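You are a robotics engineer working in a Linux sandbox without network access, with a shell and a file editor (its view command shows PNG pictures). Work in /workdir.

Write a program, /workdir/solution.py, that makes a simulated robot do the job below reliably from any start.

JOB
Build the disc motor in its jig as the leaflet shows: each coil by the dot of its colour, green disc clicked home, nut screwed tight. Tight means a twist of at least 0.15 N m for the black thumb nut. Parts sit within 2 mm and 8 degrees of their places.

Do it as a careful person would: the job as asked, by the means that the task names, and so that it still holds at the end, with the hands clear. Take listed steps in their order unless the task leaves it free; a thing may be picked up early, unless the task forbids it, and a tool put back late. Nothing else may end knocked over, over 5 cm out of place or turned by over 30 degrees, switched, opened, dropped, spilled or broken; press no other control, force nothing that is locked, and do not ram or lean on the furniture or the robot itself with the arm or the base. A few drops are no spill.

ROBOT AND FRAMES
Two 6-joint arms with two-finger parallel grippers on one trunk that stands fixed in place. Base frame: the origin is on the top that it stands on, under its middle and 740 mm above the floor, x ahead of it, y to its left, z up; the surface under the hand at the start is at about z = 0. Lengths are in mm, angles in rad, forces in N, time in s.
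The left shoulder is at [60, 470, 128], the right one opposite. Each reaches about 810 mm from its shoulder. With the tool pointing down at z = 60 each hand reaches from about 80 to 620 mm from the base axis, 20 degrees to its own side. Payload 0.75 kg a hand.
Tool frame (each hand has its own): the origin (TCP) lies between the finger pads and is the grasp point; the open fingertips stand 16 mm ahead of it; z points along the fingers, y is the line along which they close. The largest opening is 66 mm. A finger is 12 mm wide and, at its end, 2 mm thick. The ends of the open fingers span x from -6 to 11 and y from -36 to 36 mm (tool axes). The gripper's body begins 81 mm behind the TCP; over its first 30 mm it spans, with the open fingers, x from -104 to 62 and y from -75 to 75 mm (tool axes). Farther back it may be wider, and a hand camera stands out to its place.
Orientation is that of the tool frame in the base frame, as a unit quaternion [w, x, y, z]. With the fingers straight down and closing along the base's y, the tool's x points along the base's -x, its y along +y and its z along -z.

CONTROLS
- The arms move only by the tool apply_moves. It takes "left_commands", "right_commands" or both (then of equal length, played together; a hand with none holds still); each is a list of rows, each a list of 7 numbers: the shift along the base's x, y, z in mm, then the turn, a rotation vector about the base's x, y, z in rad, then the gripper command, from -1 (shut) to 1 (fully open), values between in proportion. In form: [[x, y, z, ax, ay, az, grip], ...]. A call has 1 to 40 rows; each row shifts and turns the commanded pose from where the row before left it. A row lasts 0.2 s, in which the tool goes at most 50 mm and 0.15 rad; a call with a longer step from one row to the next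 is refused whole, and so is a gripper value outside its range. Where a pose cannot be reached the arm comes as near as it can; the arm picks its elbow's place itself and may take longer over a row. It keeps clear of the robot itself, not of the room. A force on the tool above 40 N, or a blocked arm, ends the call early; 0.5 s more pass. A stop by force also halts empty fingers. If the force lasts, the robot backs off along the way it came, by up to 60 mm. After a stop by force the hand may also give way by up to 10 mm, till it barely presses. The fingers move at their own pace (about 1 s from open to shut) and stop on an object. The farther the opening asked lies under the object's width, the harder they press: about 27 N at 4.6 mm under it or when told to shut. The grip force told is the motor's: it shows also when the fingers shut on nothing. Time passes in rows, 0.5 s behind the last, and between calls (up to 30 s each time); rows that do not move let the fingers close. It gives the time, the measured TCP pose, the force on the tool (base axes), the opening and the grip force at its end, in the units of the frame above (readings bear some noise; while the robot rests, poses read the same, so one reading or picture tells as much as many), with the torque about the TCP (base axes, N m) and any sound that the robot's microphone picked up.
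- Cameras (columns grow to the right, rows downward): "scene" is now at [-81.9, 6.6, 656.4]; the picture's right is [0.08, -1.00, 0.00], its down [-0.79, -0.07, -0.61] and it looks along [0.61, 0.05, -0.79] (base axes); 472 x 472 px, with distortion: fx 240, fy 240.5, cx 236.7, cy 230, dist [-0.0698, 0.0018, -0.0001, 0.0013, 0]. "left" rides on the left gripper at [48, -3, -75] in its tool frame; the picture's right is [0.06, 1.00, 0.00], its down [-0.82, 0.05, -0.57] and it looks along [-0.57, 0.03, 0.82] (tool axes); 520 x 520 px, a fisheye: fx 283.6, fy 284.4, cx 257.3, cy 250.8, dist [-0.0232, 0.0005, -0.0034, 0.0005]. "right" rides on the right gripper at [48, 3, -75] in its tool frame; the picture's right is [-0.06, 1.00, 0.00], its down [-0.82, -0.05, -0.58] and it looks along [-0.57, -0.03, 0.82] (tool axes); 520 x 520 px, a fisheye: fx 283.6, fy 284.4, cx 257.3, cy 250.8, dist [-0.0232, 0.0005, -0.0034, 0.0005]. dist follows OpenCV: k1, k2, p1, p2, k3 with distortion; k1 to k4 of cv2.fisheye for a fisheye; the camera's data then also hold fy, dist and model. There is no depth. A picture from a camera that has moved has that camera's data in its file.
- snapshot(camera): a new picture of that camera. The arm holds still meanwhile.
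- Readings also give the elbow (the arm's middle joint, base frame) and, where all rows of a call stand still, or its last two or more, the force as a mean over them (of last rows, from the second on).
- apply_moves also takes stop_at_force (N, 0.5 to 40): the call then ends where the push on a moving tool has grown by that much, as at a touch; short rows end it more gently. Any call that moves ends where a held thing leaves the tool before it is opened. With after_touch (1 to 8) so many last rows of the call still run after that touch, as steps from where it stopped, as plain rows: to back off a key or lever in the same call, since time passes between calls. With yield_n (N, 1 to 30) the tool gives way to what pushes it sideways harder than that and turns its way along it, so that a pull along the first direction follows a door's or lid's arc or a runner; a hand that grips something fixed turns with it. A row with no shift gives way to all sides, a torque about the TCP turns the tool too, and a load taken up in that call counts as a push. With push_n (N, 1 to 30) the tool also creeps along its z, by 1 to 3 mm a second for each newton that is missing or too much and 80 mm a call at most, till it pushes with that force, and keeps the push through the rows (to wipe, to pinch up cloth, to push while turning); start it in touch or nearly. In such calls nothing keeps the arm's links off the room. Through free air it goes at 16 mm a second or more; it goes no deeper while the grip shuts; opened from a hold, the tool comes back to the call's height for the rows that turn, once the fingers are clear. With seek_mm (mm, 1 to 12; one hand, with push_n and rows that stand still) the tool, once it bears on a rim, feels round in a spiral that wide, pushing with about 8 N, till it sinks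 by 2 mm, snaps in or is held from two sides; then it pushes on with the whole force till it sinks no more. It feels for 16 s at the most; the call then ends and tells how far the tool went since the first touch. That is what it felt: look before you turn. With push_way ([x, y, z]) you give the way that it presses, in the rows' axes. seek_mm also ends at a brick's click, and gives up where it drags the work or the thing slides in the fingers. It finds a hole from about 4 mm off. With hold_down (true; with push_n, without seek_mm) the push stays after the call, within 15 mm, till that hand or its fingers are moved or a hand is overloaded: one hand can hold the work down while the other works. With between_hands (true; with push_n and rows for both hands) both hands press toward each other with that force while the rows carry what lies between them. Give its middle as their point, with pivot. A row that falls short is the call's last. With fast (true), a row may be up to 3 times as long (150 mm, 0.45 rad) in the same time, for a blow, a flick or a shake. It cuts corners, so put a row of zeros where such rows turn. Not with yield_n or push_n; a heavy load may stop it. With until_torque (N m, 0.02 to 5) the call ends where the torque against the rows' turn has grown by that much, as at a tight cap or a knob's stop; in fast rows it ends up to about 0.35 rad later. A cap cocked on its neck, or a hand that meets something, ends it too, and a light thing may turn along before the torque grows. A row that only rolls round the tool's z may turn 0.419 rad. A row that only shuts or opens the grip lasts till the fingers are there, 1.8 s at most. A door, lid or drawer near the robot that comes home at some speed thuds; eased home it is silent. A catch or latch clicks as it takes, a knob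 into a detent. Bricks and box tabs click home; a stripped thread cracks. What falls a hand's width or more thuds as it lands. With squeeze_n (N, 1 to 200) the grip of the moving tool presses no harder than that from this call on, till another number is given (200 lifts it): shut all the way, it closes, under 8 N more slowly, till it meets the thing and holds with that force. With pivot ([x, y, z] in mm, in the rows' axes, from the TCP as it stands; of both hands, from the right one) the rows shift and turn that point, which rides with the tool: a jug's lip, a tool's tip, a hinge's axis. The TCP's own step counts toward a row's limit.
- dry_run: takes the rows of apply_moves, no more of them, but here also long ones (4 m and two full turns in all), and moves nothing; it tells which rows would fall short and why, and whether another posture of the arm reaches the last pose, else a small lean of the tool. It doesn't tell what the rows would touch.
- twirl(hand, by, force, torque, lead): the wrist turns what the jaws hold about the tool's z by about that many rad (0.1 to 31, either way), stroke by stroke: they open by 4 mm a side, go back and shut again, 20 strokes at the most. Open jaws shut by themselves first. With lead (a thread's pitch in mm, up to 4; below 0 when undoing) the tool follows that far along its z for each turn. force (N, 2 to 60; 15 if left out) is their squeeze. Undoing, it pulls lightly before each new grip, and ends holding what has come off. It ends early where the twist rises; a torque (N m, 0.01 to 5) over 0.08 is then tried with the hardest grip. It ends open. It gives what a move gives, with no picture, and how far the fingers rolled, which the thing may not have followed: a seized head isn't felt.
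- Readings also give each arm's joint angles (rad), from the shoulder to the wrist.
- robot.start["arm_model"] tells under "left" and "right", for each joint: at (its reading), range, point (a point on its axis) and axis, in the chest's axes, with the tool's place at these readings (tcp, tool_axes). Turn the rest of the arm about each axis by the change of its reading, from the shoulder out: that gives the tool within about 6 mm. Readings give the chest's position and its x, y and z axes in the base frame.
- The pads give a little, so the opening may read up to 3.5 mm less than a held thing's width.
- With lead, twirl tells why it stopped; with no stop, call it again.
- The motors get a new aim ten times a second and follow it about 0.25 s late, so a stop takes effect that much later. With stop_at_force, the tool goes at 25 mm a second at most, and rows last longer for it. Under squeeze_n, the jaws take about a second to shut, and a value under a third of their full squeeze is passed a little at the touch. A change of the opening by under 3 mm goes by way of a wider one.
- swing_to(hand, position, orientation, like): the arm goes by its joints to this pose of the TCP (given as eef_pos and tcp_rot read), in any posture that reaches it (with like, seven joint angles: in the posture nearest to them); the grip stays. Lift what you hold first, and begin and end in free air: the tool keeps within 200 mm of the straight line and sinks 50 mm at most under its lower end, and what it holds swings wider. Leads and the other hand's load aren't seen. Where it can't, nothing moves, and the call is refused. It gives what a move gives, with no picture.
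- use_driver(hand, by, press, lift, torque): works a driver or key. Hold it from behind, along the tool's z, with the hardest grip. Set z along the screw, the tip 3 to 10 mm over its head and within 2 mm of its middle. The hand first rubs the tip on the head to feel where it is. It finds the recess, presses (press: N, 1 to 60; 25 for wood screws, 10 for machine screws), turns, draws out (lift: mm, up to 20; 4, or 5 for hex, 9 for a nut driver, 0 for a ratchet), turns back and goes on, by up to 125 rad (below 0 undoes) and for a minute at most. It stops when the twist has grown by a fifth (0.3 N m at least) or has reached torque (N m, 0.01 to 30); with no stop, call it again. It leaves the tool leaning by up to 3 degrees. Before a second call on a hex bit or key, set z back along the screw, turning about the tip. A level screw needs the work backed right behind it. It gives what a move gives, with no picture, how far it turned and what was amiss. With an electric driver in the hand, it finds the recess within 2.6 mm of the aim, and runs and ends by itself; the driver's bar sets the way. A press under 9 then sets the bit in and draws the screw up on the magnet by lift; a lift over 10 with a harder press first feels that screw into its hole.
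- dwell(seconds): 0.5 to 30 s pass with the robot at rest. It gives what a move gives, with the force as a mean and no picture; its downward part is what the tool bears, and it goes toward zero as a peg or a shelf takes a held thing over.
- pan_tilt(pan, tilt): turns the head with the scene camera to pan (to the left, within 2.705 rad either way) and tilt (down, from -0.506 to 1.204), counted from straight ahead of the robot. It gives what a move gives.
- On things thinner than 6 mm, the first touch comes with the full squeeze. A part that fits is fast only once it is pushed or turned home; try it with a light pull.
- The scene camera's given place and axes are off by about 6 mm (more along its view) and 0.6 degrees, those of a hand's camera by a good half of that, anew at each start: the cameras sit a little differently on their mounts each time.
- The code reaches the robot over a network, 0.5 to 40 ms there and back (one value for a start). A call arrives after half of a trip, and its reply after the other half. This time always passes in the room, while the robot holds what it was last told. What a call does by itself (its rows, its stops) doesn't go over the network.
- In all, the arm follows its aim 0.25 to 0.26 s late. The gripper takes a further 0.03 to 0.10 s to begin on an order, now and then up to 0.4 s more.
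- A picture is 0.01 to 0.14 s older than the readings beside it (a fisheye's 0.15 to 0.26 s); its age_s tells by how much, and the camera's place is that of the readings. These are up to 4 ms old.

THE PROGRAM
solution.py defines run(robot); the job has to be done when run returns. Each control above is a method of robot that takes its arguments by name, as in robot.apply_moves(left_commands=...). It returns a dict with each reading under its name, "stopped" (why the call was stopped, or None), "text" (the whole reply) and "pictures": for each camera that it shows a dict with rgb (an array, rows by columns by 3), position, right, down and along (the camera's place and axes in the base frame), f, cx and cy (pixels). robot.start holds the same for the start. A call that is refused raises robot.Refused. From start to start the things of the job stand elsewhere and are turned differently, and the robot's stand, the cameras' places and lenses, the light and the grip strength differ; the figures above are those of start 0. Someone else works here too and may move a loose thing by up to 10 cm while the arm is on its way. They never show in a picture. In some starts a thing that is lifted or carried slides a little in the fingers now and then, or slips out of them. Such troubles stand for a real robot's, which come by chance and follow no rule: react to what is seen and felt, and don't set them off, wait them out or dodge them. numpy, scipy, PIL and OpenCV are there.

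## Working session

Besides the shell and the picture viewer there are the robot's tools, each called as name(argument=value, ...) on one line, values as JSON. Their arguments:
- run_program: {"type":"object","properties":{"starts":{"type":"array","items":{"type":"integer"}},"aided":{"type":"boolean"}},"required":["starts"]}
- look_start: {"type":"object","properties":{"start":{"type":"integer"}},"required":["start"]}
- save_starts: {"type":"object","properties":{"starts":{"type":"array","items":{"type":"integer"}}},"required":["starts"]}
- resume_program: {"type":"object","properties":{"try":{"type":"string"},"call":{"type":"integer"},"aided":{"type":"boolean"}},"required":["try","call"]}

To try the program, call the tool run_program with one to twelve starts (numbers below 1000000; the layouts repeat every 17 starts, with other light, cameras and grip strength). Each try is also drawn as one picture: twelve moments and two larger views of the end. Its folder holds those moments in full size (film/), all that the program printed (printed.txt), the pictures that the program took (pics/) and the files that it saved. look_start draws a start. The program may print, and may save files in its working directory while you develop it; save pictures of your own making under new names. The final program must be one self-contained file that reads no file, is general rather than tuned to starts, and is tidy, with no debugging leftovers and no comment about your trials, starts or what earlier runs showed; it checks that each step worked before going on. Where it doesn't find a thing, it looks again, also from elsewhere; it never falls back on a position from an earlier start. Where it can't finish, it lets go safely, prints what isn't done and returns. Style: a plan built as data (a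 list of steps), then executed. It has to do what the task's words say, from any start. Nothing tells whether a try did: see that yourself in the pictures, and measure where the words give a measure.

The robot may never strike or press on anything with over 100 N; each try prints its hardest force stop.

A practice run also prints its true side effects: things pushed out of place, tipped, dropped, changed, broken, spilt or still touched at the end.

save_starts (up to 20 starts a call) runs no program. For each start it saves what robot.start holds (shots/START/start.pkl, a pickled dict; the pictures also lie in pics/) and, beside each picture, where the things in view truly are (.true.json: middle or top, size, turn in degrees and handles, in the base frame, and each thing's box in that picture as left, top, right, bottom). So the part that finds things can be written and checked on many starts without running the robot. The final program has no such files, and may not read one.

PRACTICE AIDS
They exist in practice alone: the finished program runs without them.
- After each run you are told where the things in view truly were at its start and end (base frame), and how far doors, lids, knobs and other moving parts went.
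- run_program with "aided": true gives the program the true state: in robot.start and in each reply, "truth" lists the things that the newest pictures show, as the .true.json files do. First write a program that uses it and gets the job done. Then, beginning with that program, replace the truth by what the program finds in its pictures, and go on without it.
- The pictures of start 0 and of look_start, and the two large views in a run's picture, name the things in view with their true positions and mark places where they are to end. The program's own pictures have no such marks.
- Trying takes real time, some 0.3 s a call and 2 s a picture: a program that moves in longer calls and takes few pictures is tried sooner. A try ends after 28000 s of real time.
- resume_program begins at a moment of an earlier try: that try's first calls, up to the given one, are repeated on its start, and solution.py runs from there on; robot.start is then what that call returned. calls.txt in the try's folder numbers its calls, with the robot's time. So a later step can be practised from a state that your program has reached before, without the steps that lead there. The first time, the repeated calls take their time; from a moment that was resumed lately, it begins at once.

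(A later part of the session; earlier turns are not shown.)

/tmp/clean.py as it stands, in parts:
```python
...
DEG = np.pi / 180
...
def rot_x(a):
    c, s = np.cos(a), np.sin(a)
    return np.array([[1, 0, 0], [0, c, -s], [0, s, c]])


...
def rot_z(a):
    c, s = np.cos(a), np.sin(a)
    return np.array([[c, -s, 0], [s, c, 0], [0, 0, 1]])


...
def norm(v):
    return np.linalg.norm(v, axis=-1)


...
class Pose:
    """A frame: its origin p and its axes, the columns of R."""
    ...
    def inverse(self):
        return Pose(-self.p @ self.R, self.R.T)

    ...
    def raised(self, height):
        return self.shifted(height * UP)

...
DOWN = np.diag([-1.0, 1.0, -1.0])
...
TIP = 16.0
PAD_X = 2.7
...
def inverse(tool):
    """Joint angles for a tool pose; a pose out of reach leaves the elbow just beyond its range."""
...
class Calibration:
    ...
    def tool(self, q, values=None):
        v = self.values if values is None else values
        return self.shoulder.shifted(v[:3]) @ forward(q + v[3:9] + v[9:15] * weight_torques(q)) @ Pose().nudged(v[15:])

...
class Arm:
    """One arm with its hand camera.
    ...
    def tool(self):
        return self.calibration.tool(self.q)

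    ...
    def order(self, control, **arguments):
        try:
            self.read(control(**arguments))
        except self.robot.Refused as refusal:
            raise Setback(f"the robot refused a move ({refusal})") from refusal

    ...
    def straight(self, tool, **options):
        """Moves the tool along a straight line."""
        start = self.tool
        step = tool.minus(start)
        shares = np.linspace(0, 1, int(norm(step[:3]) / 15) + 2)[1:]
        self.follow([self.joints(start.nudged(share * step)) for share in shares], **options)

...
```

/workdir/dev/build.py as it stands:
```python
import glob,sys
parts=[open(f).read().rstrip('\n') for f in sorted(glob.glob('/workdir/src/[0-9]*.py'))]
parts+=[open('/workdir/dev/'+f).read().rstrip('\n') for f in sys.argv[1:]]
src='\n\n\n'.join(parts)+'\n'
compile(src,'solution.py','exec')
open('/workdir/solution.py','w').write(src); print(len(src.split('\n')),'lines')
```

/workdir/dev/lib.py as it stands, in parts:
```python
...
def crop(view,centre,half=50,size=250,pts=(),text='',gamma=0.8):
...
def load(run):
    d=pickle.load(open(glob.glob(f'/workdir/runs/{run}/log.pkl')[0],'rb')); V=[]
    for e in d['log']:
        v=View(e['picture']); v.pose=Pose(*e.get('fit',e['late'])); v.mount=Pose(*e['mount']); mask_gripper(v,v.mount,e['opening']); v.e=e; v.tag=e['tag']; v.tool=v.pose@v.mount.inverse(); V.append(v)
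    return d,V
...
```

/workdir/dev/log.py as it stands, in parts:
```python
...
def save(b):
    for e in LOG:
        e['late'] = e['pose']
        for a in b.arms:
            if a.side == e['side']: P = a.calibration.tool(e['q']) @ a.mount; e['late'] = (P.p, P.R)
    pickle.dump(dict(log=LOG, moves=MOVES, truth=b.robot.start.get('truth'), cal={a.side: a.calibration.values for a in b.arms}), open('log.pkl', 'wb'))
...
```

run_program(starts=[8,25,42,59,76,93], aided=true)

```text
start 8: the program ran to its end; ended at 27 s after 20 calls; force stops 0; side effects: shirt grey was pushed out of place; shirt grey is still touched; picture: runs/037_start8/film.png
truly, at the start (base frame, mm): red motor coil middle [408.0, 106.0, 25.0], turned 178.0 degrees; yellow motor coil middle [205.0, 178.0, 25.0], turned -41.0 degrees; blue motor coil middle [321.0, 133.0, 25.0], turned 77.0 degrees; red motor coil middle [300.0, 239.0, 25.0], turned -67.0 degrees; yellow motor coil middle [264.0, 136.0, 25.0], turned 151.0 degrees; blue motor coil middle [414.0, 226.0, 25.0], turned 34.0 degrees; steel thrust bearing middle [291.0, 311.0, 12.0], turned -31.0 degrees; motor rotor middle [381.0, -140.0, 32.0], turned -90.0 degrees; brass collar middle [144.0, 148.0, 5.0], turned 66.0 degrees; green contact disc middle [223.0, -211.0, 22.0], turned 6.0 degrees; black thumb nut middle [336.0, 334.0, 7.0], turned -159.0 degrees; grey work shirt middle [322.0, -420.0, 55.0], its own corners (two of the hem, then the upper outer ends) [[383.0, -463.0, 2.0], [354.0, -445.0, 2.0], [402.0, -358.0, 20.0], [383.0, -394.0, 1.0]], the middle of its top edge [321.0, -367.0, 75.0], 12% lying open; blue work shirt middle [276.0, 488.0, 44.0], its own corners (two of the hem,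 then the upper outer ends) [[183.0, 480.0, 3.0], [286.0, 505.0, 2.0], [195.0, 364.0, 12.0], [208.0, 547.0, 1.0]], the middle of its top edge [384.0, 456.0, 5.0], 12% lying open; motor stator middle [309.0, 25.0, 58.0], turned -90.0 degrees; motor board middle [309.0, 25.0, 12.0], turned -90.0 degrees
truly, at the end (base frame, mm): red motor coil middle [408.0, 106.0, 25.0], turned 178.0 degrees; yellow motor coil middle [205.0, 178.0, 25.0], turned -41.0 degrees; blue motor coil middle [321.0, 133.0, 25.0], turned 77.0 degrees; red motor coil middle [300.0, 239.0, 25.0], turned -67.0 degrees; yellow motor coil middle [264.0, 136.0, 25.0], turned 151.0 degrees; blue motor coil middle [414.0, 226.0, 25.0], turned 34.0 degrees; steel thrust bearing middle [291.0, 311.0, 12.0], turned -31.0 degrees; motor rotor middle [381.0, -140.0, 32.0], turned -90.0 degrees; brass collar middle [144.0, 148.0, 5.0], turned 66.0 degrees; green contact disc middle [223.0, -211.0, 22.0], turned 6.0 degrees; black thumb nut middle [336.0, 334.0, 7.0], turned -159.0 degrees; grey work shirt middle [423.0, -429.0, 52.0], its own corners (two of the hem, then the upper outer ends) [[383.0, -463.0, 2.0], [354.0, -445.0, 1.0], [405.0, -361.0, 5.0], [474.0, -434.0, 1.0]], the middle of its top edge [567.0, -409.0, 18.0], 21% lying open; blue work shirt middle [276.0, 488.0, 44.0], its own corners (two of the hem, then the upper outer ends) [[183.0, 480.0, 3.0], [286.0, 505.0, 2.0], [195.0, 364.0, 12.0], [208.0, 547.0, 1.0]], the middle of its top edge [384.0, 456.0, 5.0], 12% lying open; motor stator middle [309.0, 25.0, 58.0], turned -90.0 degrees; motor board middle [309.0, 25.0, 12.0], turned -90.0 degrees
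try 15 20 -90 50
 down [ 453. -470.    8.] [-0. -0.  4.]
 open None [ 479. -474.   26.] [-16.  -0.  22.] 38.4 [355.0, -417.0, 34.0] 102.0 190
 up [ 480. -475.  177.] [-0.  0. -3.] 65.9 [384.0, -420.0, 49.0] 188.0 229
try 15 0 -90 110
 down [ 511. -467.   12.] [-2.  0.  4.]
 open None [ 537. -469.   30.] [-14.  -1.  21.] 47.7 [395.0, -427.0, 26.0] 93.0 368
 up [ 535. -470.  174.] [-0.  0. -3.] 65.9 [421.0, -429.0, 50.0] 187.0 410

start 25: the program crashed; ended at 21 s after 13 calls; force stops 0; side effects: shirt grey was pushed out of place; shirt grey is still touched; picture: runs/037_start25/film.png
truly, at the start (base frame, mm): red motor coil middle [408.0, 106.0, 25.0], turned 178.0 degrees; yellow motor coil middle [205.0, 178.0, 25.0], turned -41.0 degrees; blue motor coil middle [321.0, 133.0, 25.0], turned 77.0 degrees; red motor coil middle [300.0, 239.0, 25.0], turned -67.0 degrees; yellow motor coil middle [264.0, 136.0, 25.0], turned 151.0 degrees; blue motor coil middle [414.0, 226.0, 25.0], turned 34.0 degrees; steel thrust bearing middle [291.0, 311.0, 12.0], turned -31.0 degrees; motor rotor middle [381.0, -140.0, 32.0], turned -90.0 degrees; brass collar middle [144.0, 148.0, 5.0], turned 66.0 degrees; green contact disc middle [223.0, -211.0, 22.0], turned 6.0 degrees; black thumb nut middle [336.0, 334.0, 7.0], turned -159.0 degrees; grey work shirt middle [322.0, -418.0, 55.0], its own corners (two of the hem, then the upper outer ends) [[383.0, -463.0, 2.0], [354.0, -445.0, 2.0], [400.0, -359.0, 21.0], [383.0, -394.0, 1.0]], the middle of its top edge [321.0, -369.0, 76.0], 12% lying open; blue work shirt middle [276.0, 488.0, 44.0], its own corners (two of the hem, then the upper outer ends) [[183.0, 480.0, 3.0], [286.0, 505.0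, 2.0], [195.0, 364.0, 12.0], [208.0, 547.0, 1.0]], the middle of its top edge [384.0, 456.0, 5.0], 12% lying open
truly, at the end (base frame, mm): red motor coil middle [408.0, 106.0, 25.0], turned 178.0 degrees; yellow motor coil middle [205.0, 178.0, 25.0], turned -41.0 degrees; blue motor coil middle [321.0, 133.0, 25.0], turned 77.0 degrees; red motor coil middle [300.0, 239.0, 25.0], turned -67.0 degrees; yellow motor coil middle [264.0, 136.0, 25.0], turned 151.0 degrees; blue motor coil middle [414.0, 226.0, 25.0], turned 34.0 degrees; steel thrust bearing middle [291.0, 311.0, 12.0], turned -31.0 degrees; motor rotor middle [381.0, -140.0, 32.0], turned -90.0 degrees; brass collar middle [144.0, 148.0, 5.0], turned 66.0 degrees; green contact disc middle [223.0, -211.0, 22.0], turned 6.0 degrees; black thumb nut middle [336.0, 334.0, 7.0], turned -159.0 degrees; grey work shirt middle [399.0, -430.0, 26.0], its own corners (two of the hem, then the upper outer ends) [[383.0, -463.0, 2.0], [354.0, -445.0, 1.0], [404.0, -359.0, 1.0], [417.0, -398.0, 2.0]], the middle of its top edge [535.0, -405.0, 4.0], 20% lying open; blue work shirt middle [276.0, 488.0, 44.0], its own corners (two of the hem, then the upper outer ends) [[183.0, 480.0, 3.0], [286.0, 505.0, 2.0], [195.0, 364.0, 12.0], [208.0, 547.0, 1.0]], the middle of its top edge [384.0, 456.0, 5.0], 12% lying open
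try 25 8 -90 80
 down [ 479. -468.    8.] [ 0. -0.  3.]
 open None [ 501. -470.   25.] [-14.  -0.  16.] 21.4 [362.0, -418.0, 33.0] 100.0 235
 up [ 503. -472.  179.] [ 0. -0. -3.] 65.6 [397.0, -422.0, 50.0] 192.0 275
try 35 8 -120 80
Traceback (most recent call last):
  File "solution.py", line 867, in order
    self.read(control(**arguments))
              ~~~~~~~^^^^^^^^^^^^^
Refused: row 1 steps farther than a row can; nothing moved

The above exception was the direct cause of the following exception:

Traceback (most recent call last):
  File "solution.py", line 2029, in run
    arm.send(list(np.linspace(arm.q, arm.joints(at.raised(-20) @ tip.inverse()), 6)[1:]), stop_at_force=12)
    ~~~~~~~~^^^^^^^^^^^^^^^^^^^^^^^^^^^^^^^^^^^^^^^^^^^^^^^^^^^^^^^^^^^^^^^^^^^^^^^^^^^^^^^^^^^^^^^^^^^^^^^
  File "solution.py", line 876, in send
    self.order(self.robot.apply_moves, **{self.side + "_commands": rows[first:first + 40]}, **options)
    ~~~~~~~~~~^^^^^^^^^^^^^^^^^^^^^^^^^^^^^^^^^^^^^^^^^^^^^^^^^^^^^^^^^^^^^^^^^^^^^^^^^^^^^^^^^^^^^^^^
  File "solution.py", line 869, in order
    raise Setback(f"the robot refused a move ({refusal})") from refusal
<run_path>.Setback: the robot refused a move (row 1 steps farther than a row can; nothing moved)

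start 42: the program crashed; ended at 2 s after 1 calls; force stops 0; side effects: shirt grey is still touched; picture: runs/037_start42/film.png
truly, at the start (base frame, mm): red motor coil middle [408.0, 106.0, 25.0], turned 178.0 degrees; yellow motor coil middle [205.0, 178.0, 25.0], turned -41.0 degrees; blue motor coil middle [321.0, 133.0, 25.0], turned 77.0 degrees; red motor coil middle [300.0, 239.0, 25.0], turned -67.0 degrees; yellow motor coil middle [264.0, 136.0, 25.0], turned 151.0 degrees; blue motor coil middle [414.0, 226.0, 25.0], turned 34.0 degrees; steel thrust bearing middle [291.0, 311.0, 12.0], turned -31.0 degrees; motor rotor middle [381.0, -140.0, 32.0], turned -90.0 degrees; brass collar middle [144.0, 148.0, 5.0], turned 66.0 degrees; green contact disc middle [223.0, -211.0, 22.0], turned 6.0 degrees; black thumb nut middle [336.0, 334.0, 7.0], turned -159.0 degrees; grey work shirt middle [322.0, -418.0, 55.0], its own corners (two of the hem, then the upper outer ends) [[383.0, -463.0, 2.0], [354.0, -445.0, 2.0], [402.0, -359.0, 20.0], [383.0, -394.0, 1.0]], the middle of its top edge [310.0, -369.0, 76.0], 12% lying open; blue work shirt middle [276.0, 488.0, 44.0], its own corners (two of the hem, then the upper outer ends) [[183.0, 480.0, 3.0], [286.0, 505.0, 2.0], [195.0, 364.0, 12.0], [208.0, 547.0, 1.0]], the middle of its top edge [384.0, 456.0, 5.0], 12% lying open; motor stator middle [309.0, 25.0, 58.0], turned -90.0 degrees; motor board middle [309.0, 25.0, 12.0], turned -90.0 degrees
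truly, at the end (base frame, mm): red motor coil middle [408.0, 106.0, 25.0], turned 178.0 degrees; yellow motor coil middle [205.0, 178.0, 25.0], turned -41.0 degrees; blue motor coil middle [321.0, 133.0, 25.0], turned 77.0 degrees; red motor coil middle [300.0, 239.0, 25.0], turned -67.0 degrees; yellow motor coil middle [264.0, 136.0, 25.0], turned 151.0 degrees; blue motor coil middle [414.0, 226.0, 25.0], turned 34.0 degrees; steel thrust bearing middle [291.0, 311.0, 12.0], turned -31.0 degrees; motor rotor middle [381.0, -140.0, 32.0], turned -90.0 degrees; brass collar middle [144.0, 148.0, 5.0], turned 66.0 degrees; green contact disc middle [223.0, -211.0, 22.0], turned 6.0 degrees; black thumb nut middle [336.0, 334.0, 7.0], turned -159.0 degrees; grey work shirt middle [328.0, -422.0, 51.0], its own corners (two of the hem, then the upper outer ends) [[383.0, -463.0, 2.0], [354.0, -445.0, 2.0], [403.0, -359.0, 19.0], [383.0, -394.0, 1.0]], the middle of its top edge [329.0, -369.0, 76.0], 12% lying open; blue work shirt middle [276.0, 488.0, 44.0], its own corners (two of the hem, then the upper outer ends) [[183.0, 480.0, 3.0], [286.0, 505.0, 2.0], [195.0, 364.0, 12.0], [208.0, 547.0, 1.0]], the middle of its top edge [384.0, 456.0, 5.0], 12% lying open; motor stator middle [309.0, 25.0, 58.0], turned -90.0 degrees; motor board middle [309.0, 25.0, 12.0], turned -90.0 degrees
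try 15 0 -120 110
Traceback (most recent call last):
  File "solution.py", line 2027, in run
    arm.straight(at.raised(110) @ tip.inverse())
    ~~~~~~~~~~~~^^^^^^^^^^^^^^^^^^^^^^^^^^^^^^^^
  File "solution.py", line 937, in straight
    self.follow([self.joints(start.nudged(share * step)) for share in shares], **options)
    ~~~~~~~~~~~^^^^^^^^^^^^^^^^^^^^^^^^^^^^^^^^^^^^^^^^^^^^^^^^^^^^^^^^^^^^^^^^^^^^^^^^^^
  File "solution.py", line 916, in follow
    raise Setback(f"the {self.side} arm was stopped on its way")
<run_path>.Setback: the right arm was stopped on its way

start 59: the simulator could not run this start; take another

start 76: the program ran to its end; ended at 28 s after 19 calls; force stops 0; side effects: shirt grey was pushed out of place; picture: runs/037_start76/film.png
truly, at the start (base frame, mm): red motor coil middle [408.0, 106.0, 25.0], turned 178.0 degrees; yellow motor coil middle [205.0, 178.0, 25.0], turned -41.0 degrees; blue motor coil middle [321.0, 133.0, 25.0], turned 77.0 degrees; red motor coil middle [300.0, 239.0, 25.0], turned -67.0 degrees; yellow motor coil middle [264.0, 136.0, 25.0], turned 151.0 degrees; blue motor coil middle [414.0, 226.0, 25.0], turned 34.0 degrees; steel thrust bearing middle [291.0, 311.0, 12.0], turned -31.0 degrees; motor rotor middle [381.0, -140.0, 32.0], turned -90.0 degrees; brass collar middle [144.0, 148.0, 5.0], turned 66.0 degrees; green contact disc middle [223.0, -211.0, 22.0], turned 6.0 degrees; black thumb nut middle [336.0, 334.0, 7.0], turned -159.0 degrees; grey work shirt middle [321.0, -419.0, 54.0], its own corners (two of the hem, then the upper outer ends) [[383.0, -463.0, 2.0], [354.0, -445.0, 2.0], [401.0, -358.0, 22.0], [383.0, -395.0, 1.0]], the middle of its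 top edge [332.0, -362.0, 79.0], 12% lying open; blue work shirt middle [276.0, 488.0, 44.0], its own corners (two of the hem, then the upper outer ends) [[183.0, 480.0, 3.0], [286.0, 505.0, 2.0], [195.0, 364.0, 12.0], [208.0, 547.0, 1.0]], the middle of its top edge [384.0, 456.0, 5.0], 12% lying open
truly, at the end (base frame, mm): red motor coil middle [408.0, 106.0, 25.0], turned 178.0 degrees; yellow motor coil middle [205.0, 178.0, 25.0], turned -41.0 degrees; blue motor coil middle [321.0, 133.0, 25.0], turned 77.0 degrees; red motor coil middle [300.0, 239.0, 25.0], turned -67.0 degrees; yellow motor coil middle [264.0, 136.0, 25.0], turned 151.0 degrees; blue motor coil middle [414.0, 226.0, 25.0], turned 34.0 degrees; steel thrust bearing middle [291.0, 311.0, 12.0], turned -31.0 degrees; motor rotor middle [381.0, -140.0, 32.0], turned -90.0 degrees; brass collar middle [144.0, 148.0, 5.0], turned 66.0 degrees; green contact disc middle [223.0, -211.0, 22.0], turned 6.0 degrees; black thumb nut middle [336.0, 334.0, 7.0], turned -159.0 degrees; grey work shirt middle [426.0, -440.0, 26.0], its own corners (two of the hem, then the upper outer ends) [[383.0, -463.0, 2.0], [354.0, -445.0, 2.0], [408.0, -360.0, 1.0], [455.0, -417.0, 2.0]], the middle of its top edge [586.0, -432.0, 4.0], 22% lying open; blue work shirt middle [276.0, 488.0, 44.0], its own corners (two of the hem, then the upper outer ends) [[183.0, 480.0, 3.0], [286.0, 505.0, 2.0], [195.0, 364.0, 12.0], [208.0, 547.0, 1.0]], the middle of its top edge [384.0, 456.0, 5.0], 12% lying open
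try 25 20 -120 110
 down [ 512. -468.    7.] [-2. -0.  3.]
 open None [ 534. -478.   34.] [-13.   0.  21.] 55.7 [392.0, -419.0, 27.0] 96.0 180
 up [ 532. -480.  176.] [-1.  0. -3.] 65.8 [427.0, -434.0, 48.0] 184.0 207
try 25 8 -90 50
 down [ 443. -469.    7.] [-0.  1.  4.]
 open None [ 473. -471.   35.] [-10.   0.  21.] 65.5 [428.0, -440.0, 25.0] 89.0 366
 up [ 467. -472.  185.] [-0.  1. -2.] 66.1 [426.0, -440.0, 26.0] 88.0 391
FREED

start 93: the program crashed; ended at 6 s after 3 calls; force stops 0; side effects: shirt grey was pushed out of place; shirt grey is still touched; picture: runs/037_start93/film.png
truly, at the start (base frame, mm): red motor coil middle [408.0, 106.0, 25.0], turned 178.0 degrees; yellow motor coil middle [205.0, 178.0, 25.0], turned -41.0 degrees; blue motor coil middle [321.0, 133.0, 25.0], turned 77.0 degrees; red motor coil middle [300.0, 239.0, 25.0], turned -67.0 degrees; yellow motor coil middle [264.0, 136.0, 25.0], turned 151.0 degrees; blue motor coil middle [414.0, 226.0, 25.0], turned 34.0 degrees; steel thrust bearing middle [291.0, 311.0, 12.0], turned -31.0 degrees; motor rotor middle [381.0, -140.0, 32.0], turned -90.0 degrees; brass collar middle [144.0, 148.0, 5.0], turned 66.0 degrees; green contact disc middle [223.0, -211.0, 22.0], turned 6.0 degrees; black thumb nut middle [336.0, 334.0, 7.0], turned -159.0 degrees; grey work shirt middle [321.0, -419.0, 54.0], its own corners (two of the hem, then the upper outer ends) [[383.0, -463.0, 2.0], [354.0, -445.0, 2.0], [400.0, -359.0, 22.0], [383.0, -394.0, 1.0]], the middle of its top edge [311.0, -365.0, 79.0], 12% lying open; blue work shirt middle [276.0, 488.0, 44.0], its own corners (two of the hem, then the upper outer ends) [[183.0, 480.0, 3.0], [286.0, 505.0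, 2.0], [195.0, 364.0, 12.0], [208.0, 547.0, 1.0]], the middle of its top edge [384.0, 456.0, 5.0], 12% lying open
truly, at the end (base frame, mm): red motor coil middle [408.0, 106.0, 25.0], turned 178.0 degrees; yellow motor coil middle [205.0, 178.0, 25.0], turned -41.0 degrees; blue motor coil middle [321.0, 133.0, 25.0], turned 77.0 degrees; red motor coil middle [300.0, 239.0, 25.0], turned -67.0 degrees; yellow motor coil middle [264.0, 136.0, 25.0], turned 151.0 degrees; blue motor coil middle [414.0, 226.0, 25.0], turned 34.0 degrees; steel thrust bearing middle [291.0, 311.0, 12.0], turned -31.0 degrees; motor rotor middle [381.0, -140.0, 32.0], turned -90.0 degrees; brass collar middle [144.0, 148.0, 5.0], turned 66.0 degrees; green contact disc middle [223.0, -211.0, 22.0], turned 6.0 degrees; black thumb nut middle [336.0, 334.0, 7.0], turned -159.0 degrees; grey work shirt middle [335.0, -420.0, 32.0], its own corners (two of the hem, then the upper outer ends) [[383.0, -463.0, 1.0], [353.0, -445.0, 1.0], [405.0, -356.0, 15.0], [383.0, -394.0, 1.0]], the middle of its top edge [364.0, -362.0, 31.0], 13% lying open; blue work shirt middle [276.0, 488.0, 44.0], its own corners (two of the hem, then the upper outer ends) [[183.0, 480.0, 3.0], [286.0, 505.0, 2.0], [195.0, 364.0, 12.0], [208.0, 547.0, 1.0]], the middle of its top edge [384.0, 456.0, 5.0], 12% lying open
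try 35 20 -90 50
Traceback (most recent call last):
  File "solution.py", line 867, in order
    self.read(control(**arguments))
              ~~~~~~~^^^^^^^^^^^^^
Refused: row 1 steps farther than a row can; nothing moved

The above exception was the direct cause of the following exception:

Traceback (most recent call last):
  File "solution.py", line 2029, in run
    arm.send(list(np.linspace(arm.q, arm.joints(at.raised(-20) @ tip.inverse()), 6)[1:]), stop_at_force=12)
    ~~~~~~~~^^^^^^^^^^^^^^^^^^^^^^^^^^^^^^^^^^^^^^^^^^^^^^^^^^^^^^^^^^^^^^^^^^^^^^^^^^^^^^^^^^^^^^^^^^^^^^^
  File "solution.py", line 876, in send
    self.order(self.robot.apply_moves, **{self.side + "_commands": rows[first:first + 40]}, **options)
    ~~~~~~~~~~^^^^^^^^^^^^^^^^^^^^^^^^^^^^^^^^^^^^^^^^^^^^^^^^^^^^^^^^^^^^^^^^^^^^^^^^^^^^^^^^^^^^^^^^
  File "solution.py", line 869, in order
    raise Setback(f"the robot refused a move ({refusal})") from refusal
<run_path>.Setback: the robot refused a move (row 1 steps farther than a row can; nothing moved)
```

```bash
cd /workdir && python - <<'E'
import json
for s in (8,25,42,76,93):
    print(s, json.load(open(f'runs/037_start{s}/pics/000_scene.json'))['position'])
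E
cat runs/037_start42/calls.txt
```

```text
8 [-81.0, 1.5, 657.3]
25 [-93.6, 7.1, 643.8]
42 [-98.9, 7.7, 639.4]
76 [-92.3, 1.9, 644.6]
93 [-81.7, -0.3, 656.4]
1 2.1 s apply_moves
```

View /workdir/runs/037_start76/film.png

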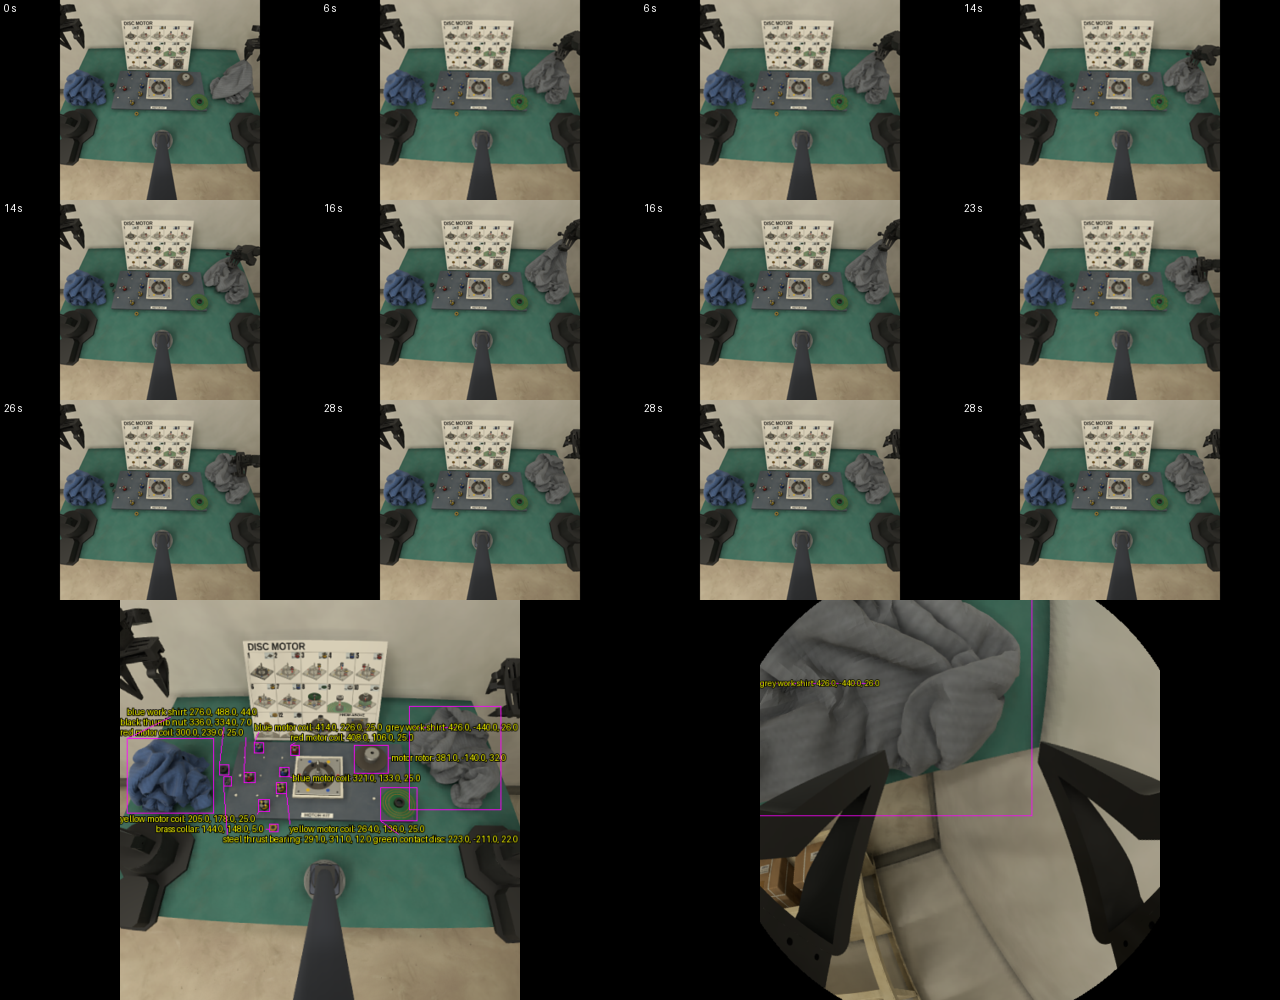

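```bash
cd /workdir && cat > dev/snag.py <<'E'
import time as _time
np.set_printoptions(precision=0, suppress=True)
def run(robot):
    T0 = _time.time()
    key = robot.start['pictures']['scene']['position']
    V = {(-81.0, 1.5): (330, -460, 0, 20, 25), (-93.6, 7.1): (290, -460, 0, 12, 28), (-98.9, 7.7): (320, -450, 90, 20, 25), (-92.3, 1.9): (350, -460, -90, 18, 25), (-81.7, -0.3): (330, -490, 150, 20, 25)}
    x, y, yaw, tilt, push = V[min(V, key=lambda k: norm(np.subtract(k, key[:2])))]
    print(x, y, yaw, tilt, push)
    arm = Arm(robot, 'right', Pose())
    def state(tag):
        r = robot.snapshot(camera='scene')
        t = [t for t in r['truth'] if 'grey' in t['name']][0]
        print(tag, arm.tool.p, arm.force, arm.opening, t['centre'], t['top_z'], round(_time.time() - T0))
        return t['top_z']
    def rows(k, **o):
        arm.order(robot.apply_moves, right_commands=k, **o); arm.aim = arm.q
    R = rot_z(yaw * DEG) @ rot_x(tilt * DEG) @ DOWN
    tip = Pose((PAD_X, -5, TIP))
    at = Pose((x, y, 0), R)
    arm.grip = 8.0
    arm.straight(at.raised(150) @ tip.inverse())
    arm.straight(at.raised(50) @ tip.inverse(), free=False)
    g = np.linspace(8, 66, 8); G = g[0] / 33 - 1
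    for attempt in range(3):
        rows([[0, 0, -10, 0, 0, 0, G]] * 7, stop_at_force=10)
        print(' down', (arm.tool @ tip).p, arm.force)
        d = R[:, 1] * (g[1] - g[0]) / 2
        rows([[0, 0, 0, 0, 0, 0, G]] * 4 + [[*map(float, d), 0, 0, 0, float(x / 33 - 1)] for x in g[1:]] + [[0, 0, 0, 0, 0, 0, 1]] * 8, push_n=push, push_way=[0, 0, -1])
        print(' open', arm.opening, arm.force, arm.tool.p, str(arm.reply['stopped'])[:60])
        robot.snapshot(camera='right')
        rows([[0, 0, 40, 0, 0, 0, 1]] * 4)
        if state(' up') < 150: print('FREED'); break
        if attempt < 2:
            s = (at.raised(45).p - (arm.tool @ tip).p) / 5
            rows([[*map(float, s), 0, 0, 0, G]] * 5)
        else: rows([[0, 0, -30, 0, 0, 0, 1]] * 3)
E
python dev/build.py snag.py
```

```text
2042 lines
```

run_program(starts=[8,25,42,76,93], aided=true)

```text
start 8: the program ran to its end; ended at 11 s after 7 calls; force stops 0; side effects: none; picture: runs/038_start8/film.png
truly, at the start (base frame, mm): red motor coil middle [408.0, 106.0, 25.0], turned 178.0 degrees; yellow motor coil middle [205.0, 178.0, 25.0], turned -41.0 degrees; blue motor coil middle [321.0, 133.0, 25.0], turned 77.0 degrees; red motor coil middle [300.0, 239.0, 25.0], turned -67.0 degrees; yellow motor coil middle [264.0, 136.0, 25.0], turned 151.0 degrees; blue motor coil middle [414.0, 226.0, 25.0], turned 34.0 degrees; steel thrust bearing middle [291.0, 311.0, 12.0], turned -31.0 degrees; motor rotor middle [381.0, -140.0, 32.0], turned -90.0 degrees; brass collar middle [144.0, 148.0, 5.0], turned 66.0 degrees; green contact disc middle [223.0, -211.0, 22.0], turned 6.0 degrees; black thumb nut middle [336.0, 334.0, 7.0], turned -159.0 degrees; grey work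 shirt middle [322.0, -420.0, 55.0], its own corners (two of the hem, then the upper outer ends) [[383.0, -463.0, 2.0], [354.0, -445.0, 2.0], [402.0, -358.0, 20.0], [383.0, -394.0, 1.0]], the middle of its top edge [321.0, -367.0, 75.0], 12% lying open; blue work shirt middle [276.0, 488.0, 44.0], its own corners (two of the hem, then the upper outer ends) [[183.0, 480.0, 3.0], [286.0, 505.0, 2.0], [195.0, 364.0, 12.0], [208.0, 547.0, 1.0]], the middle of its top edge [384.0, 456.0, 5.0], 12% lying open; motor stator middle [309.0, 25.0, 58.0], turned -90.0 degrees; motor board middle [309.0, 25.0, 12.0], turned -90.0 degrees
truly, at the end (base frame, mm): red motor coil middle [408.0, 106.0, 25.0], turned 178.0 degrees; yellow motor coil middle [205.0, 178.0, 25.0], turned -41.0 degrees; blue motor coil middle [321.0, 133.0, 25.0], turned 77.0 degrees; red motor coil middle [300.0, 239.0, 25.0], turned -67.0 degrees; yellow motor coil middle [264.0, 136.0, 25.0], turned 151.0 degrees; blue motor coil middle [414.0, 226.0, 25.0], turned 34.0 degrees; steel thrust bearing middle [291.0, 311.0, 12.0], turned -31.0 degrees; motor rotor middle [381.0, -140.0, 32.0], turned -90.0 degrees; brass collar middle [144.0, 148.0, 5.0], turned 66.0 degrees; green contact disc middle [223.0, -211.0, 22.0], turned 6.0 degrees; black thumb nut middle [336.0, 334.0, 7.0], turned -159.0 degrees; grey work shirt middle [321.0, -420.0, 36.0], its own corners (two of the hem, then the upper outer ends) [[382.0, -463.0, 2.0], [354.0, -445.0, 1.0], [403.0, -350.0, 18.0], [383.0, -395.0, 1.0]], the middle of its top edge [319.0, -360.0, 70.0], 13% lying open; blue work shirt middle [276.0, 488.0, 44.0], its own corners (two of the hem, then the upper outer ends) [[183.0, 480.0, 3.0], [286.0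, 505.0, 2.0], [195.0, 364.0, 12.0], [208.0, 547.0, 1.0]], the middle of its top edge [384.0, 456.0, 5.0], 12% lying open; motor stator middle [309.0, 25.0, 58.0], turned -90.0 degrees; motor board middle [309.0, 25.0, 12.0], turned -90.0 degrees
330 -460 0 20 25
 down [ 333. -457.   26.] [-0. -0.  7.]
 open 35.0 [-7. -7. 28.] [ 344. -442.   39.] None
 up [ 338. -434.  177.] [-0. -0. -2.] 65.9 [321.0, -420.0, 36.0] 111.0 302
FREED

start 25: the program ran to its end; ended at 33 s after 20 calls; force stops 0; side effects: shirt grey was pushed out of place; shirt grey is still touched; picture: runs/038_start25/film.png
truly, at the start (base frame, mm): red motor coil middle [408.0, 106.0, 25.0], turned 178.0 degrees; yellow motor coil middle [205.0, 178.0, 25.0], turned -41.0 degrees; blue motor coil middle [321.0, 133.0, 25.0], turned 77.0 degrees; red motor coil middle [300.0, 239.0, 25.0], turned -67.0 degrees; yellow motor coil middle [264.0, 136.0, 25.0], turned 151.0 degrees; blue motor coil middle [414.0, 226.0, 25.0], turned 34.0 degrees; steel thrust bearing middle [291.0, 311.0, 12.0], turned -31.0 degrees; motor rotor middle [381.0, -140.0, 32.0], turned -90.0 degrees; brass collar middle [144.0, 148.0, 5.0], turned 66.0 degrees; green contact disc middle [223.0, -211.0, 22.0], turned 6.0 degrees; black thumb nut middle [336.0, 334.0, 7.0], turned -159.0 degrees; grey work shirt middle [322.0, -418.0, 55.0], its own corners (two of the hem, then the upper outer ends) [[383.0, -463.0, 2.0], [354.0, -445.0, 2.0], [400.0, -359.0, 21.0], [383.0, -394.0, 1.0]], the middle of its top edge [321.0, -369.0, 76.0], 12% lying open; blue work shirt middle [276.0, 488.0, 44.0], its own corners (two of the hem, then the upper outer ends) [[183.0, 480.0, 3.0], [286.0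, 505.0, 2.0], [195.0, 364.0, 12.0], [208.0, 547.0, 1.0]], the middle of its top edge [384.0, 456.0, 5.0], 12% lying open
truly, at the end (base frame, mm): red motor coil middle [408.0, 106.0, 25.0], turned 178.0 degrees; yellow motor coil middle [205.0, 178.0, 25.0], turned -41.0 degrees; blue motor coil middle [321.0, 133.0, 25.0], turned 77.0 degrees; red motor coil middle [300.0, 239.0, 25.0], turned -67.0 degrees; yellow motor coil middle [264.0, 136.0, 25.0], turned 151.0 degrees; blue motor coil middle [414.0, 226.0, 25.0], turned 34.0 degrees; steel thrust bearing middle [291.0, 311.0, 12.0], turned -31.0 degrees; motor rotor middle [381.0, -140.0, 32.0], turned -90.0 degrees; brass collar middle [144.0, 148.0, 5.0], turned 66.0 degrees; green contact disc middle [223.0, -211.0, 22.0], turned 6.0 degrees; black thumb nut middle [336.0, 334.0, 7.0], turned -159.0 degrees; grey work shirt middle [314.0, -396.0, 35.0], its own corners (two of the hem, then the upper outer ends) [[384.0, -463.0, 2.0], [354.0, -445.0, 1.0], [400.0, -331.0, 4.0], [378.0, -388.0, 5.0]], the middle of its top edge [288.0, -317.0, 53.0], 12% lying open; blue work shirt middle [276.0, 488.0, 44.0], its own corners (two of the hem, then the upper outer ends) [[183.0, 480.0, 3.0], [286.0, 505.0, 2.0], [195.0, 364.0, 12.0], [208.0, 547.0, 1.0]], the middle of its top edge [384.0, 456.0, 5.0], 12% lying open
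290 -460 0 12 28
 down [ 294. -459.   34.] [-2. -1. 10.]
 open 62.1 [ -8. -11.  32.] [ 305. -439.   42.] None
 up [ 295. -429.  181.] [ 1. -1. -3.] 65.3 [310.0, -397.0, 43.0] 172.0 350
 down [ 298. -459.   27.] [-2.  0.  7.]
 open 62.4 [ -8. -11.  32.] [ 310. -440.   38.] None
 up [ 300. -431.  178.] [ 1. -0. -2.] 65.9 [313.0, -396.0, 39.0] 169.0 623
 down [ 296. -458.   24.] [-2. -1.  8.]
 open 63.4 [-9. -8. 29.] [ 303. -435.   39.] None
 up [ 296. -429.  183.] [-0. -1. -2.] 65.9 [312.0, -396.0, 40.0] 173.0 893

start 42: the program crashed; ended at 4 s after 1 calls; force stops 0; side effects: shirt grey is still touched; picture: runs/038_start42/film.png
truly, at the start (base frame, mm): red motor coil middle [408.0, 106.0, 25.0], turned 178.0 degrees; yellow motor coil middle [205.0, 178.0, 25.0], turned -41.0 degrees; blue motor coil middle [321.0, 133.0, 25.0], turned 77.0 degrees; red motor coil middle [300.0, 239.0, 25.0], turned -67.0 degrees; yellow motor coil middle [264.0, 136.0, 25.0], turned 151.0 degrees; blue motor coil middle [414.0, 226.0, 25.0], turned 34.0 degrees; steel thrust bearing middle [291.0, 311.0, 12.0], turned -31.0 degrees; motor rotor middle [381.0, -140.0, 32.0], turned -90.0 degrees; brass collar middle [144.0, 148.0, 5.0], turned 66.0 degrees; green contact disc middle [223.0, -211.0, 22.0], turned 6.0 degrees; black thumb nut middle [336.0, 334.0, 7.0], turned -159.0 degrees; grey work shirt middle [322.0, -418.0, 55.0], its own corners (two of the hem, then the upper outer ends) [[383.0, -463.0, 2.0], [354.0, -445.0, 2.0], [402.0, -359.0, 20.0], [383.0, -394.0, 1.0]], the middle of its top edge [310.0, -369.0, 76.0], 12% lying open; blue work shirt middle [276.0, 488.0, 44.0], its own corners (two of the hem, then the upper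 outer ends) [[183.0, 480.0, 3.0], [286.0, 505.0, 2.0], [195.0, 364.0, 12.0], [208.0, 547.0, 1.0]], the middle of its top edge [384.0, 456.0, 5.0], 12% lying open; motor stator middle [309.0, 25.0, 58.0], turned -90.0 degrees; motor board middle [309.0, 25.0, 12.0], turned -90.0 degrees
truly, at the end (base frame, mm): red motor coil middle [408.0, 106.0, 25.0], turned 178.0 degrees; yellow motor coil middle [205.0, 178.0, 25.0], turned -41.0 degrees; blue motor coil middle [321.0, 133.0, 25.0], turned 77.0 degrees; red motor coil middle [300.0, 239.0, 25.0], turned -67.0 degrees; yellow motor coil middle [264.0, 136.0, 25.0], turned 151.0 degrees; blue motor coil middle [414.0, 226.0, 25.0], turned 34.0 degrees; steel thrust bearing middle [291.0, 311.0, 12.0], turned -31.0 degrees; motor rotor middle [381.0, -140.0, 32.0], turned -90.0 degrees; brass collar middle [144.0, 148.0, 5.0], turned 66.0 degrees; green contact disc middle [223.0, -211.0, 22.0], turned 6.0 degrees; black thumb nut middle [336.0, 334.0, 7.0], turned -159.0 degrees; grey work shirt middle [314.0, -422.0, 50.0], its own corners (two of the hem, then the upper outer ends) [[383.0, -463.0, 2.0], [354.0, -445.0, 2.0], [401.0, -358.0, 20.0], [383.0, -394.0, 1.0]], the middle of its top edge [305.0, -373.0, 74.0], 12% lying open; blue work shirt middle [276.0, 488.0, 44.0], its own corners (two of the hem, then the upper outer ends) [[183.0, 480.0, 3.0], [286.0, 505.0, 2.0], [195.0, 364.0, 12.0], [208.0, 547.0, 1.0]], the middle of its top edge [384.0, 456.0, 5.0], 12% lying open; motor stator middle [309.0, 25.0, 58.0], turned -90.0 degrees; motor board middle [309.0, 25.0, 12.0], turned -90.0 degrees
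320 -450 90 20 25
Traceback (most recent call last):
  File "solution.py", line 2026, in run
    arm.straight(at.raised(150) @ tip.inverse())
    ~~~~~~~~~~~~^^^^^^^^^^^^^^^^^^^^^^^^^^^^^^^^
  File "solution.py", line 937, in straight
    self.follow([self.joints(start.nudged(share * step)) for share in shares], **options)
    ~~~~~~~~~~~^^^^^^^^^^^^^^^^^^^^^^^^^^^^^^^^^^^^^^^^^^^^^^^^^^^^^^^^^^^^^^^^^^^^^^^^^^
  File "solution.py", line 916, in follow
    raise Setback(f"the {self.side} arm was stopped on its way")
<run_path>.Setback: the right arm was stopped on its way

start 76: the program ran to its end; ended at 35 s after 20 calls; force stops 0; side effects: shirt grey was pushed out of place; shirt grey is still touched; picture: runs/038_start76/film.png
truly, at the start (base frame, mm): red motor coil middle [408.0, 106.0, 25.0], turned 178.0 degrees; yellow motor coil middle [205.0, 178.0, 25.0], turned -41.0 degrees; blue motor coil middle [321.0, 133.0, 25.0], turned 77.0 degrees; red motor coil middle [300.0, 239.0, 25.0], turned -67.0 degrees; yellow motor coil middle [264.0, 136.0, 25.0], turned 151.0 degrees; blue motor coil middle [414.0, 226.0, 25.0], turned 34.0 degrees; steel thrust bearing middle [291.0, 311.0, 12.0], turned -31.0 degrees; motor rotor middle [381.0, -140.0, 32.0], turned -90.0 degrees; brass collar middle [144.0, 148.0, 5.0], turned 66.0 degrees; green contact disc middle [223.0, -211.0, 22.0], turned 6.0 degrees; black thumb nut middle [336.0, 334.0, 7.0], turned -159.0 degrees; grey work shirt middle [321.0, -419.0, 54.0], its own corners (two of the hem, then the upper outer ends) [[383.0, -463.0, 2.0], [354.0, -445.0, 2.0], [401.0, -358.0, 22.0], [383.0, -395.0, 1.0]], the middle of its top edge [332.0, -362.0, 79.0], 12%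 lying open; blue work shirt middle [276.0, 488.0, 44.0], its own corners (two of the hem, then the upper outer ends) [[183.0, 480.0, 3.0], [286.0, 505.0, 2.0], [195.0, 364.0, 12.0], [208.0, 547.0, 1.0]], the middle of its top edge [384.0, 456.0, 5.0], 12% lying open
truly, at the end (base frame, mm): red motor coil middle [408.0, 106.0, 25.0], turned 178.0 degrees; yellow motor coil middle [205.0, 178.0, 25.0], turned -41.0 degrees; blue motor coil middle [321.0, 133.0, 25.0], turned 77.0 degrees; red motor coil middle [300.0, 239.0, 25.0], turned -67.0 degrees; yellow motor coil middle [264.0, 136.0, 25.0], turned 151.0 degrees; blue motor coil middle [414.0, 226.0, 25.0], turned 34.0 degrees; steel thrust bearing middle [291.0, 311.0, 12.0], turned -31.0 degrees; motor rotor middle [381.0, -140.0, 32.0], turned -90.0 degrees; brass collar middle [144.0, 148.0, 5.0], turned 66.0 degrees; green contact disc middle [223.0, -211.0, 22.0], turned 6.0 degrees; black thumb nut middle [336.0, 334.0, 7.0], turned -159.0 degrees; grey work shirt middle [342.0, -421.0, 33.0], its own corners (two of the hem, then the upper outer ends) [[382.0, -463.0, 1.0], [353.0, -445.0, 1.0], [404.0, -350.0, 6.0], [383.0, -395.0, 1.0]], the middle of its top edge [377.0, -345.0, 21.0], 14% lying open; blue work shirt middle [276.0, 488.0, 44.0], its own corners (two of the hem, then the upper outer ends) [[183.0, 480.0, 3.0], [286.0, 505.0, 2.0], [195.0, 364.0, 12.0], [208.0, 547.0, 1.0]], the middle of its top edge [384.0, 456.0, 5.0], 12% lying open
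350 -460 -90 18 25
 down [ 357. -458.   20.] [-1. -0.  4.]
 open 39.8 [-11.  -1.  27.] [ 388. -460.   33.] None
 up [ 380. -462.  169.] [-1.  0. -3.] 66.1 [334.0, -420.0, 47.0] 172.0 338
 down [ 362. -460.   25.] [0. 1. 4.]
 open 56.0 [-8. -0. 27.] [ 398. -463.   39.] None
 up [ 385. -463.  170.] [ 0. -0. -3.] 66.1 [337.0, -421.0, 46.0] 175.0 550
 down [ 362. -459.   22.] [-2. -1.  3.]
 open 64.7 [-9.  1. 29.] [ 397. -460.   42.] None
 up [ 386. -461.  174.] [-1.  1. -3.] 65.8 [341.0, -420.0, 47.0] 180.0 782

start 93: the program ran to its end; ended at 37 s after 20 calls; force stops 0; side effects: shirt grey was pushed out of place; shirt grey is still touched; picture: runs/038_start93/film.png
truly, at the start (base frame, mm): red motor coil middle [408.0, 106.0, 25.0], turned 178.0 degrees; yellow motor coil middle [205.0, 178.0, 25.0], turned -41.0 degrees; blue motor coil middle [321.0, 133.0, 25.0], turned 77.0 degrees; red motor coil middle [300.0, 239.0, 25.0], turned -67.0 degrees; yellow motor coil middle [264.0, 136.0, 25.0], turned 151.0 degrees; blue motor coil middle [414.0, 226.0, 25.0], turned 34.0 degrees; steel thrust bearing middle [291.0, 311.0, 12.0], turned -31.0 degrees; motor rotor middle [381.0, -140.0, 32.0], turned -90.0 degrees; brass collar middle [144.0, 148.0, 5.0], turned 66.0 degrees; green contact disc middle [223.0, -211.0, 22.0], turned 6.0 degrees; black thumb nut middle [336.0, 334.0, 7.0], turned -159.0 degrees; grey work shirt middle [321.0, -419.0, 54.0], its own corners (two of the hem, then the upper outer ends) [[383.0, -463.0, 2.0], [354.0, -445.0, 2.0], [400.0, -359.0, 22.0], [383.0, -394.0, 1.0]], the middle of its top edge [311.0, -365.0, 79.0], 12% lying open; blue work shirt middle [276.0, 488.0, 44.0], its own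 corners (two of the hem, then the upper outer ends) [[183.0, 480.0, 3.0], [286.0, 505.0, 2.0], [195.0, 364.0, 12.0], [208.0, 547.0, 1.0]], the middle of its top edge [384.0, 456.0, 5.0], 12% lying open
truly, at the end (base frame, mm): red motor coil middle [408.0, 106.0, 25.0], turned 178.0 degrees; yellow motor coil middle [205.0, 178.0, 25.0], turned -41.0 degrees; blue motor coil middle [321.0, 133.0, 25.0], turned 77.0 degrees; red motor coil middle [300.0, 239.0, 25.0], turned -67.0 degrees; yellow motor coil middle [264.0, 136.0, 25.0], turned 151.0 degrees; blue motor coil middle [414.0, 226.0, 25.0], turned 34.0 degrees; steel thrust bearing middle [291.0, 311.0, 12.0], turned -31.0 degrees; motor rotor middle [381.0, -140.0, 32.0], turned -90.0 degrees; brass collar middle [144.0, 148.0, 5.0], turned 66.0 degrees; green contact disc middle [223.0, -211.0, 22.0], turned 6.0 degrees; black thumb nut middle [336.0, 334.0, 7.0], turned -159.0 degrees; grey work shirt middle [316.0, -450.0, 38.0], its own corners (two of the hem, then the upper outer ends) [[383.0, -462.0, 2.0], [354.0, -445.0, 1.0], [403.0, -358.0, 20.0], [415.0, -418.0, 1.0]], the middle of its top edge [340.0, -423.0, 59.0], 13% lying open; blue work shirt middle [276.0, 488.0, 44.0], its own corners (two of the hem, then the upper outer ends) [[183.0, 480.0, 3.0], [286.0, 505.0, 2.0], [195.0, 364.0, 12.0], [208.0, 547.0, 1.0]], the middle of its top edge [384.0, 456.0, 5.0], 12% lying open
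330 -490 150 20 25
 down [ 333. -491.   29.] [-0.  0.  8.]
 open 56.4 [ 3.  5. 28.] [ 334. -506.   43.] None
 up [ 316. -511.  181.] [-0.  1. -2.] 66.0 [309.0, -446.0, 53.0] 185.0 406
 down [ 336. -496.   29.] [-2.  0.  7.]
 open 58.5 [-2.  1. 28.] [ 330. -517.   45.] None
 up [ 320. -516.  184.] [-0.  1. -3.] 66.0 [310.0, -450.0, 52.0] 188.0 609
 down [ 336. -493.   31.] [-2.  0.  8.]
 open 48.3 [ 1.  4. 28.] [ 334. -509.   45.] None
 up [ 320. -514.  183.] [-1.  1. -3.] 66.0 [314.0, -449.0, 48.0] 188.0 878
```

```bash
cd /workdir && python - <<'E'
from PIL import Image, ImageDraw
import glob
fs=[f for r in ('038_start8','038_start25','038_start76','038_start93') for f in sorted(glob.glob(f'runs/{r}/pics/*right.png'))[1:2]]
fs+=sorted(glob.glob('runs/037_start76/pics/*right.png'))[1:4]+sorted(glob.glob('runs/037_start25/pics/*right.png'))[1:2]
W=Image.new('RGB',(4*390,2*390))
for i,f in enumerate(fs):
    im=Image.open(f).crop((130,90,390,350)).resize((390,390),Image.LANCZOS).point(lambda v:255*(v/255)**0.6)
    ImageDraw.Draw(im).text((5,5),f[5:],fill=(255,255,0)); W.paste(im,(i%4*390,i//4*390))
W.save('pics/m1.png')
E
cat runs/038_start8/calls.txt
```

```text
1 1.5 s apply_moves
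2 3.5 s apply_moves
3 5.5 s apply_moves
4 9.8 s apply_moves
5 9.8 s snapshot
6 11.1 s apply_moves
7 11.1 s snapshot
```

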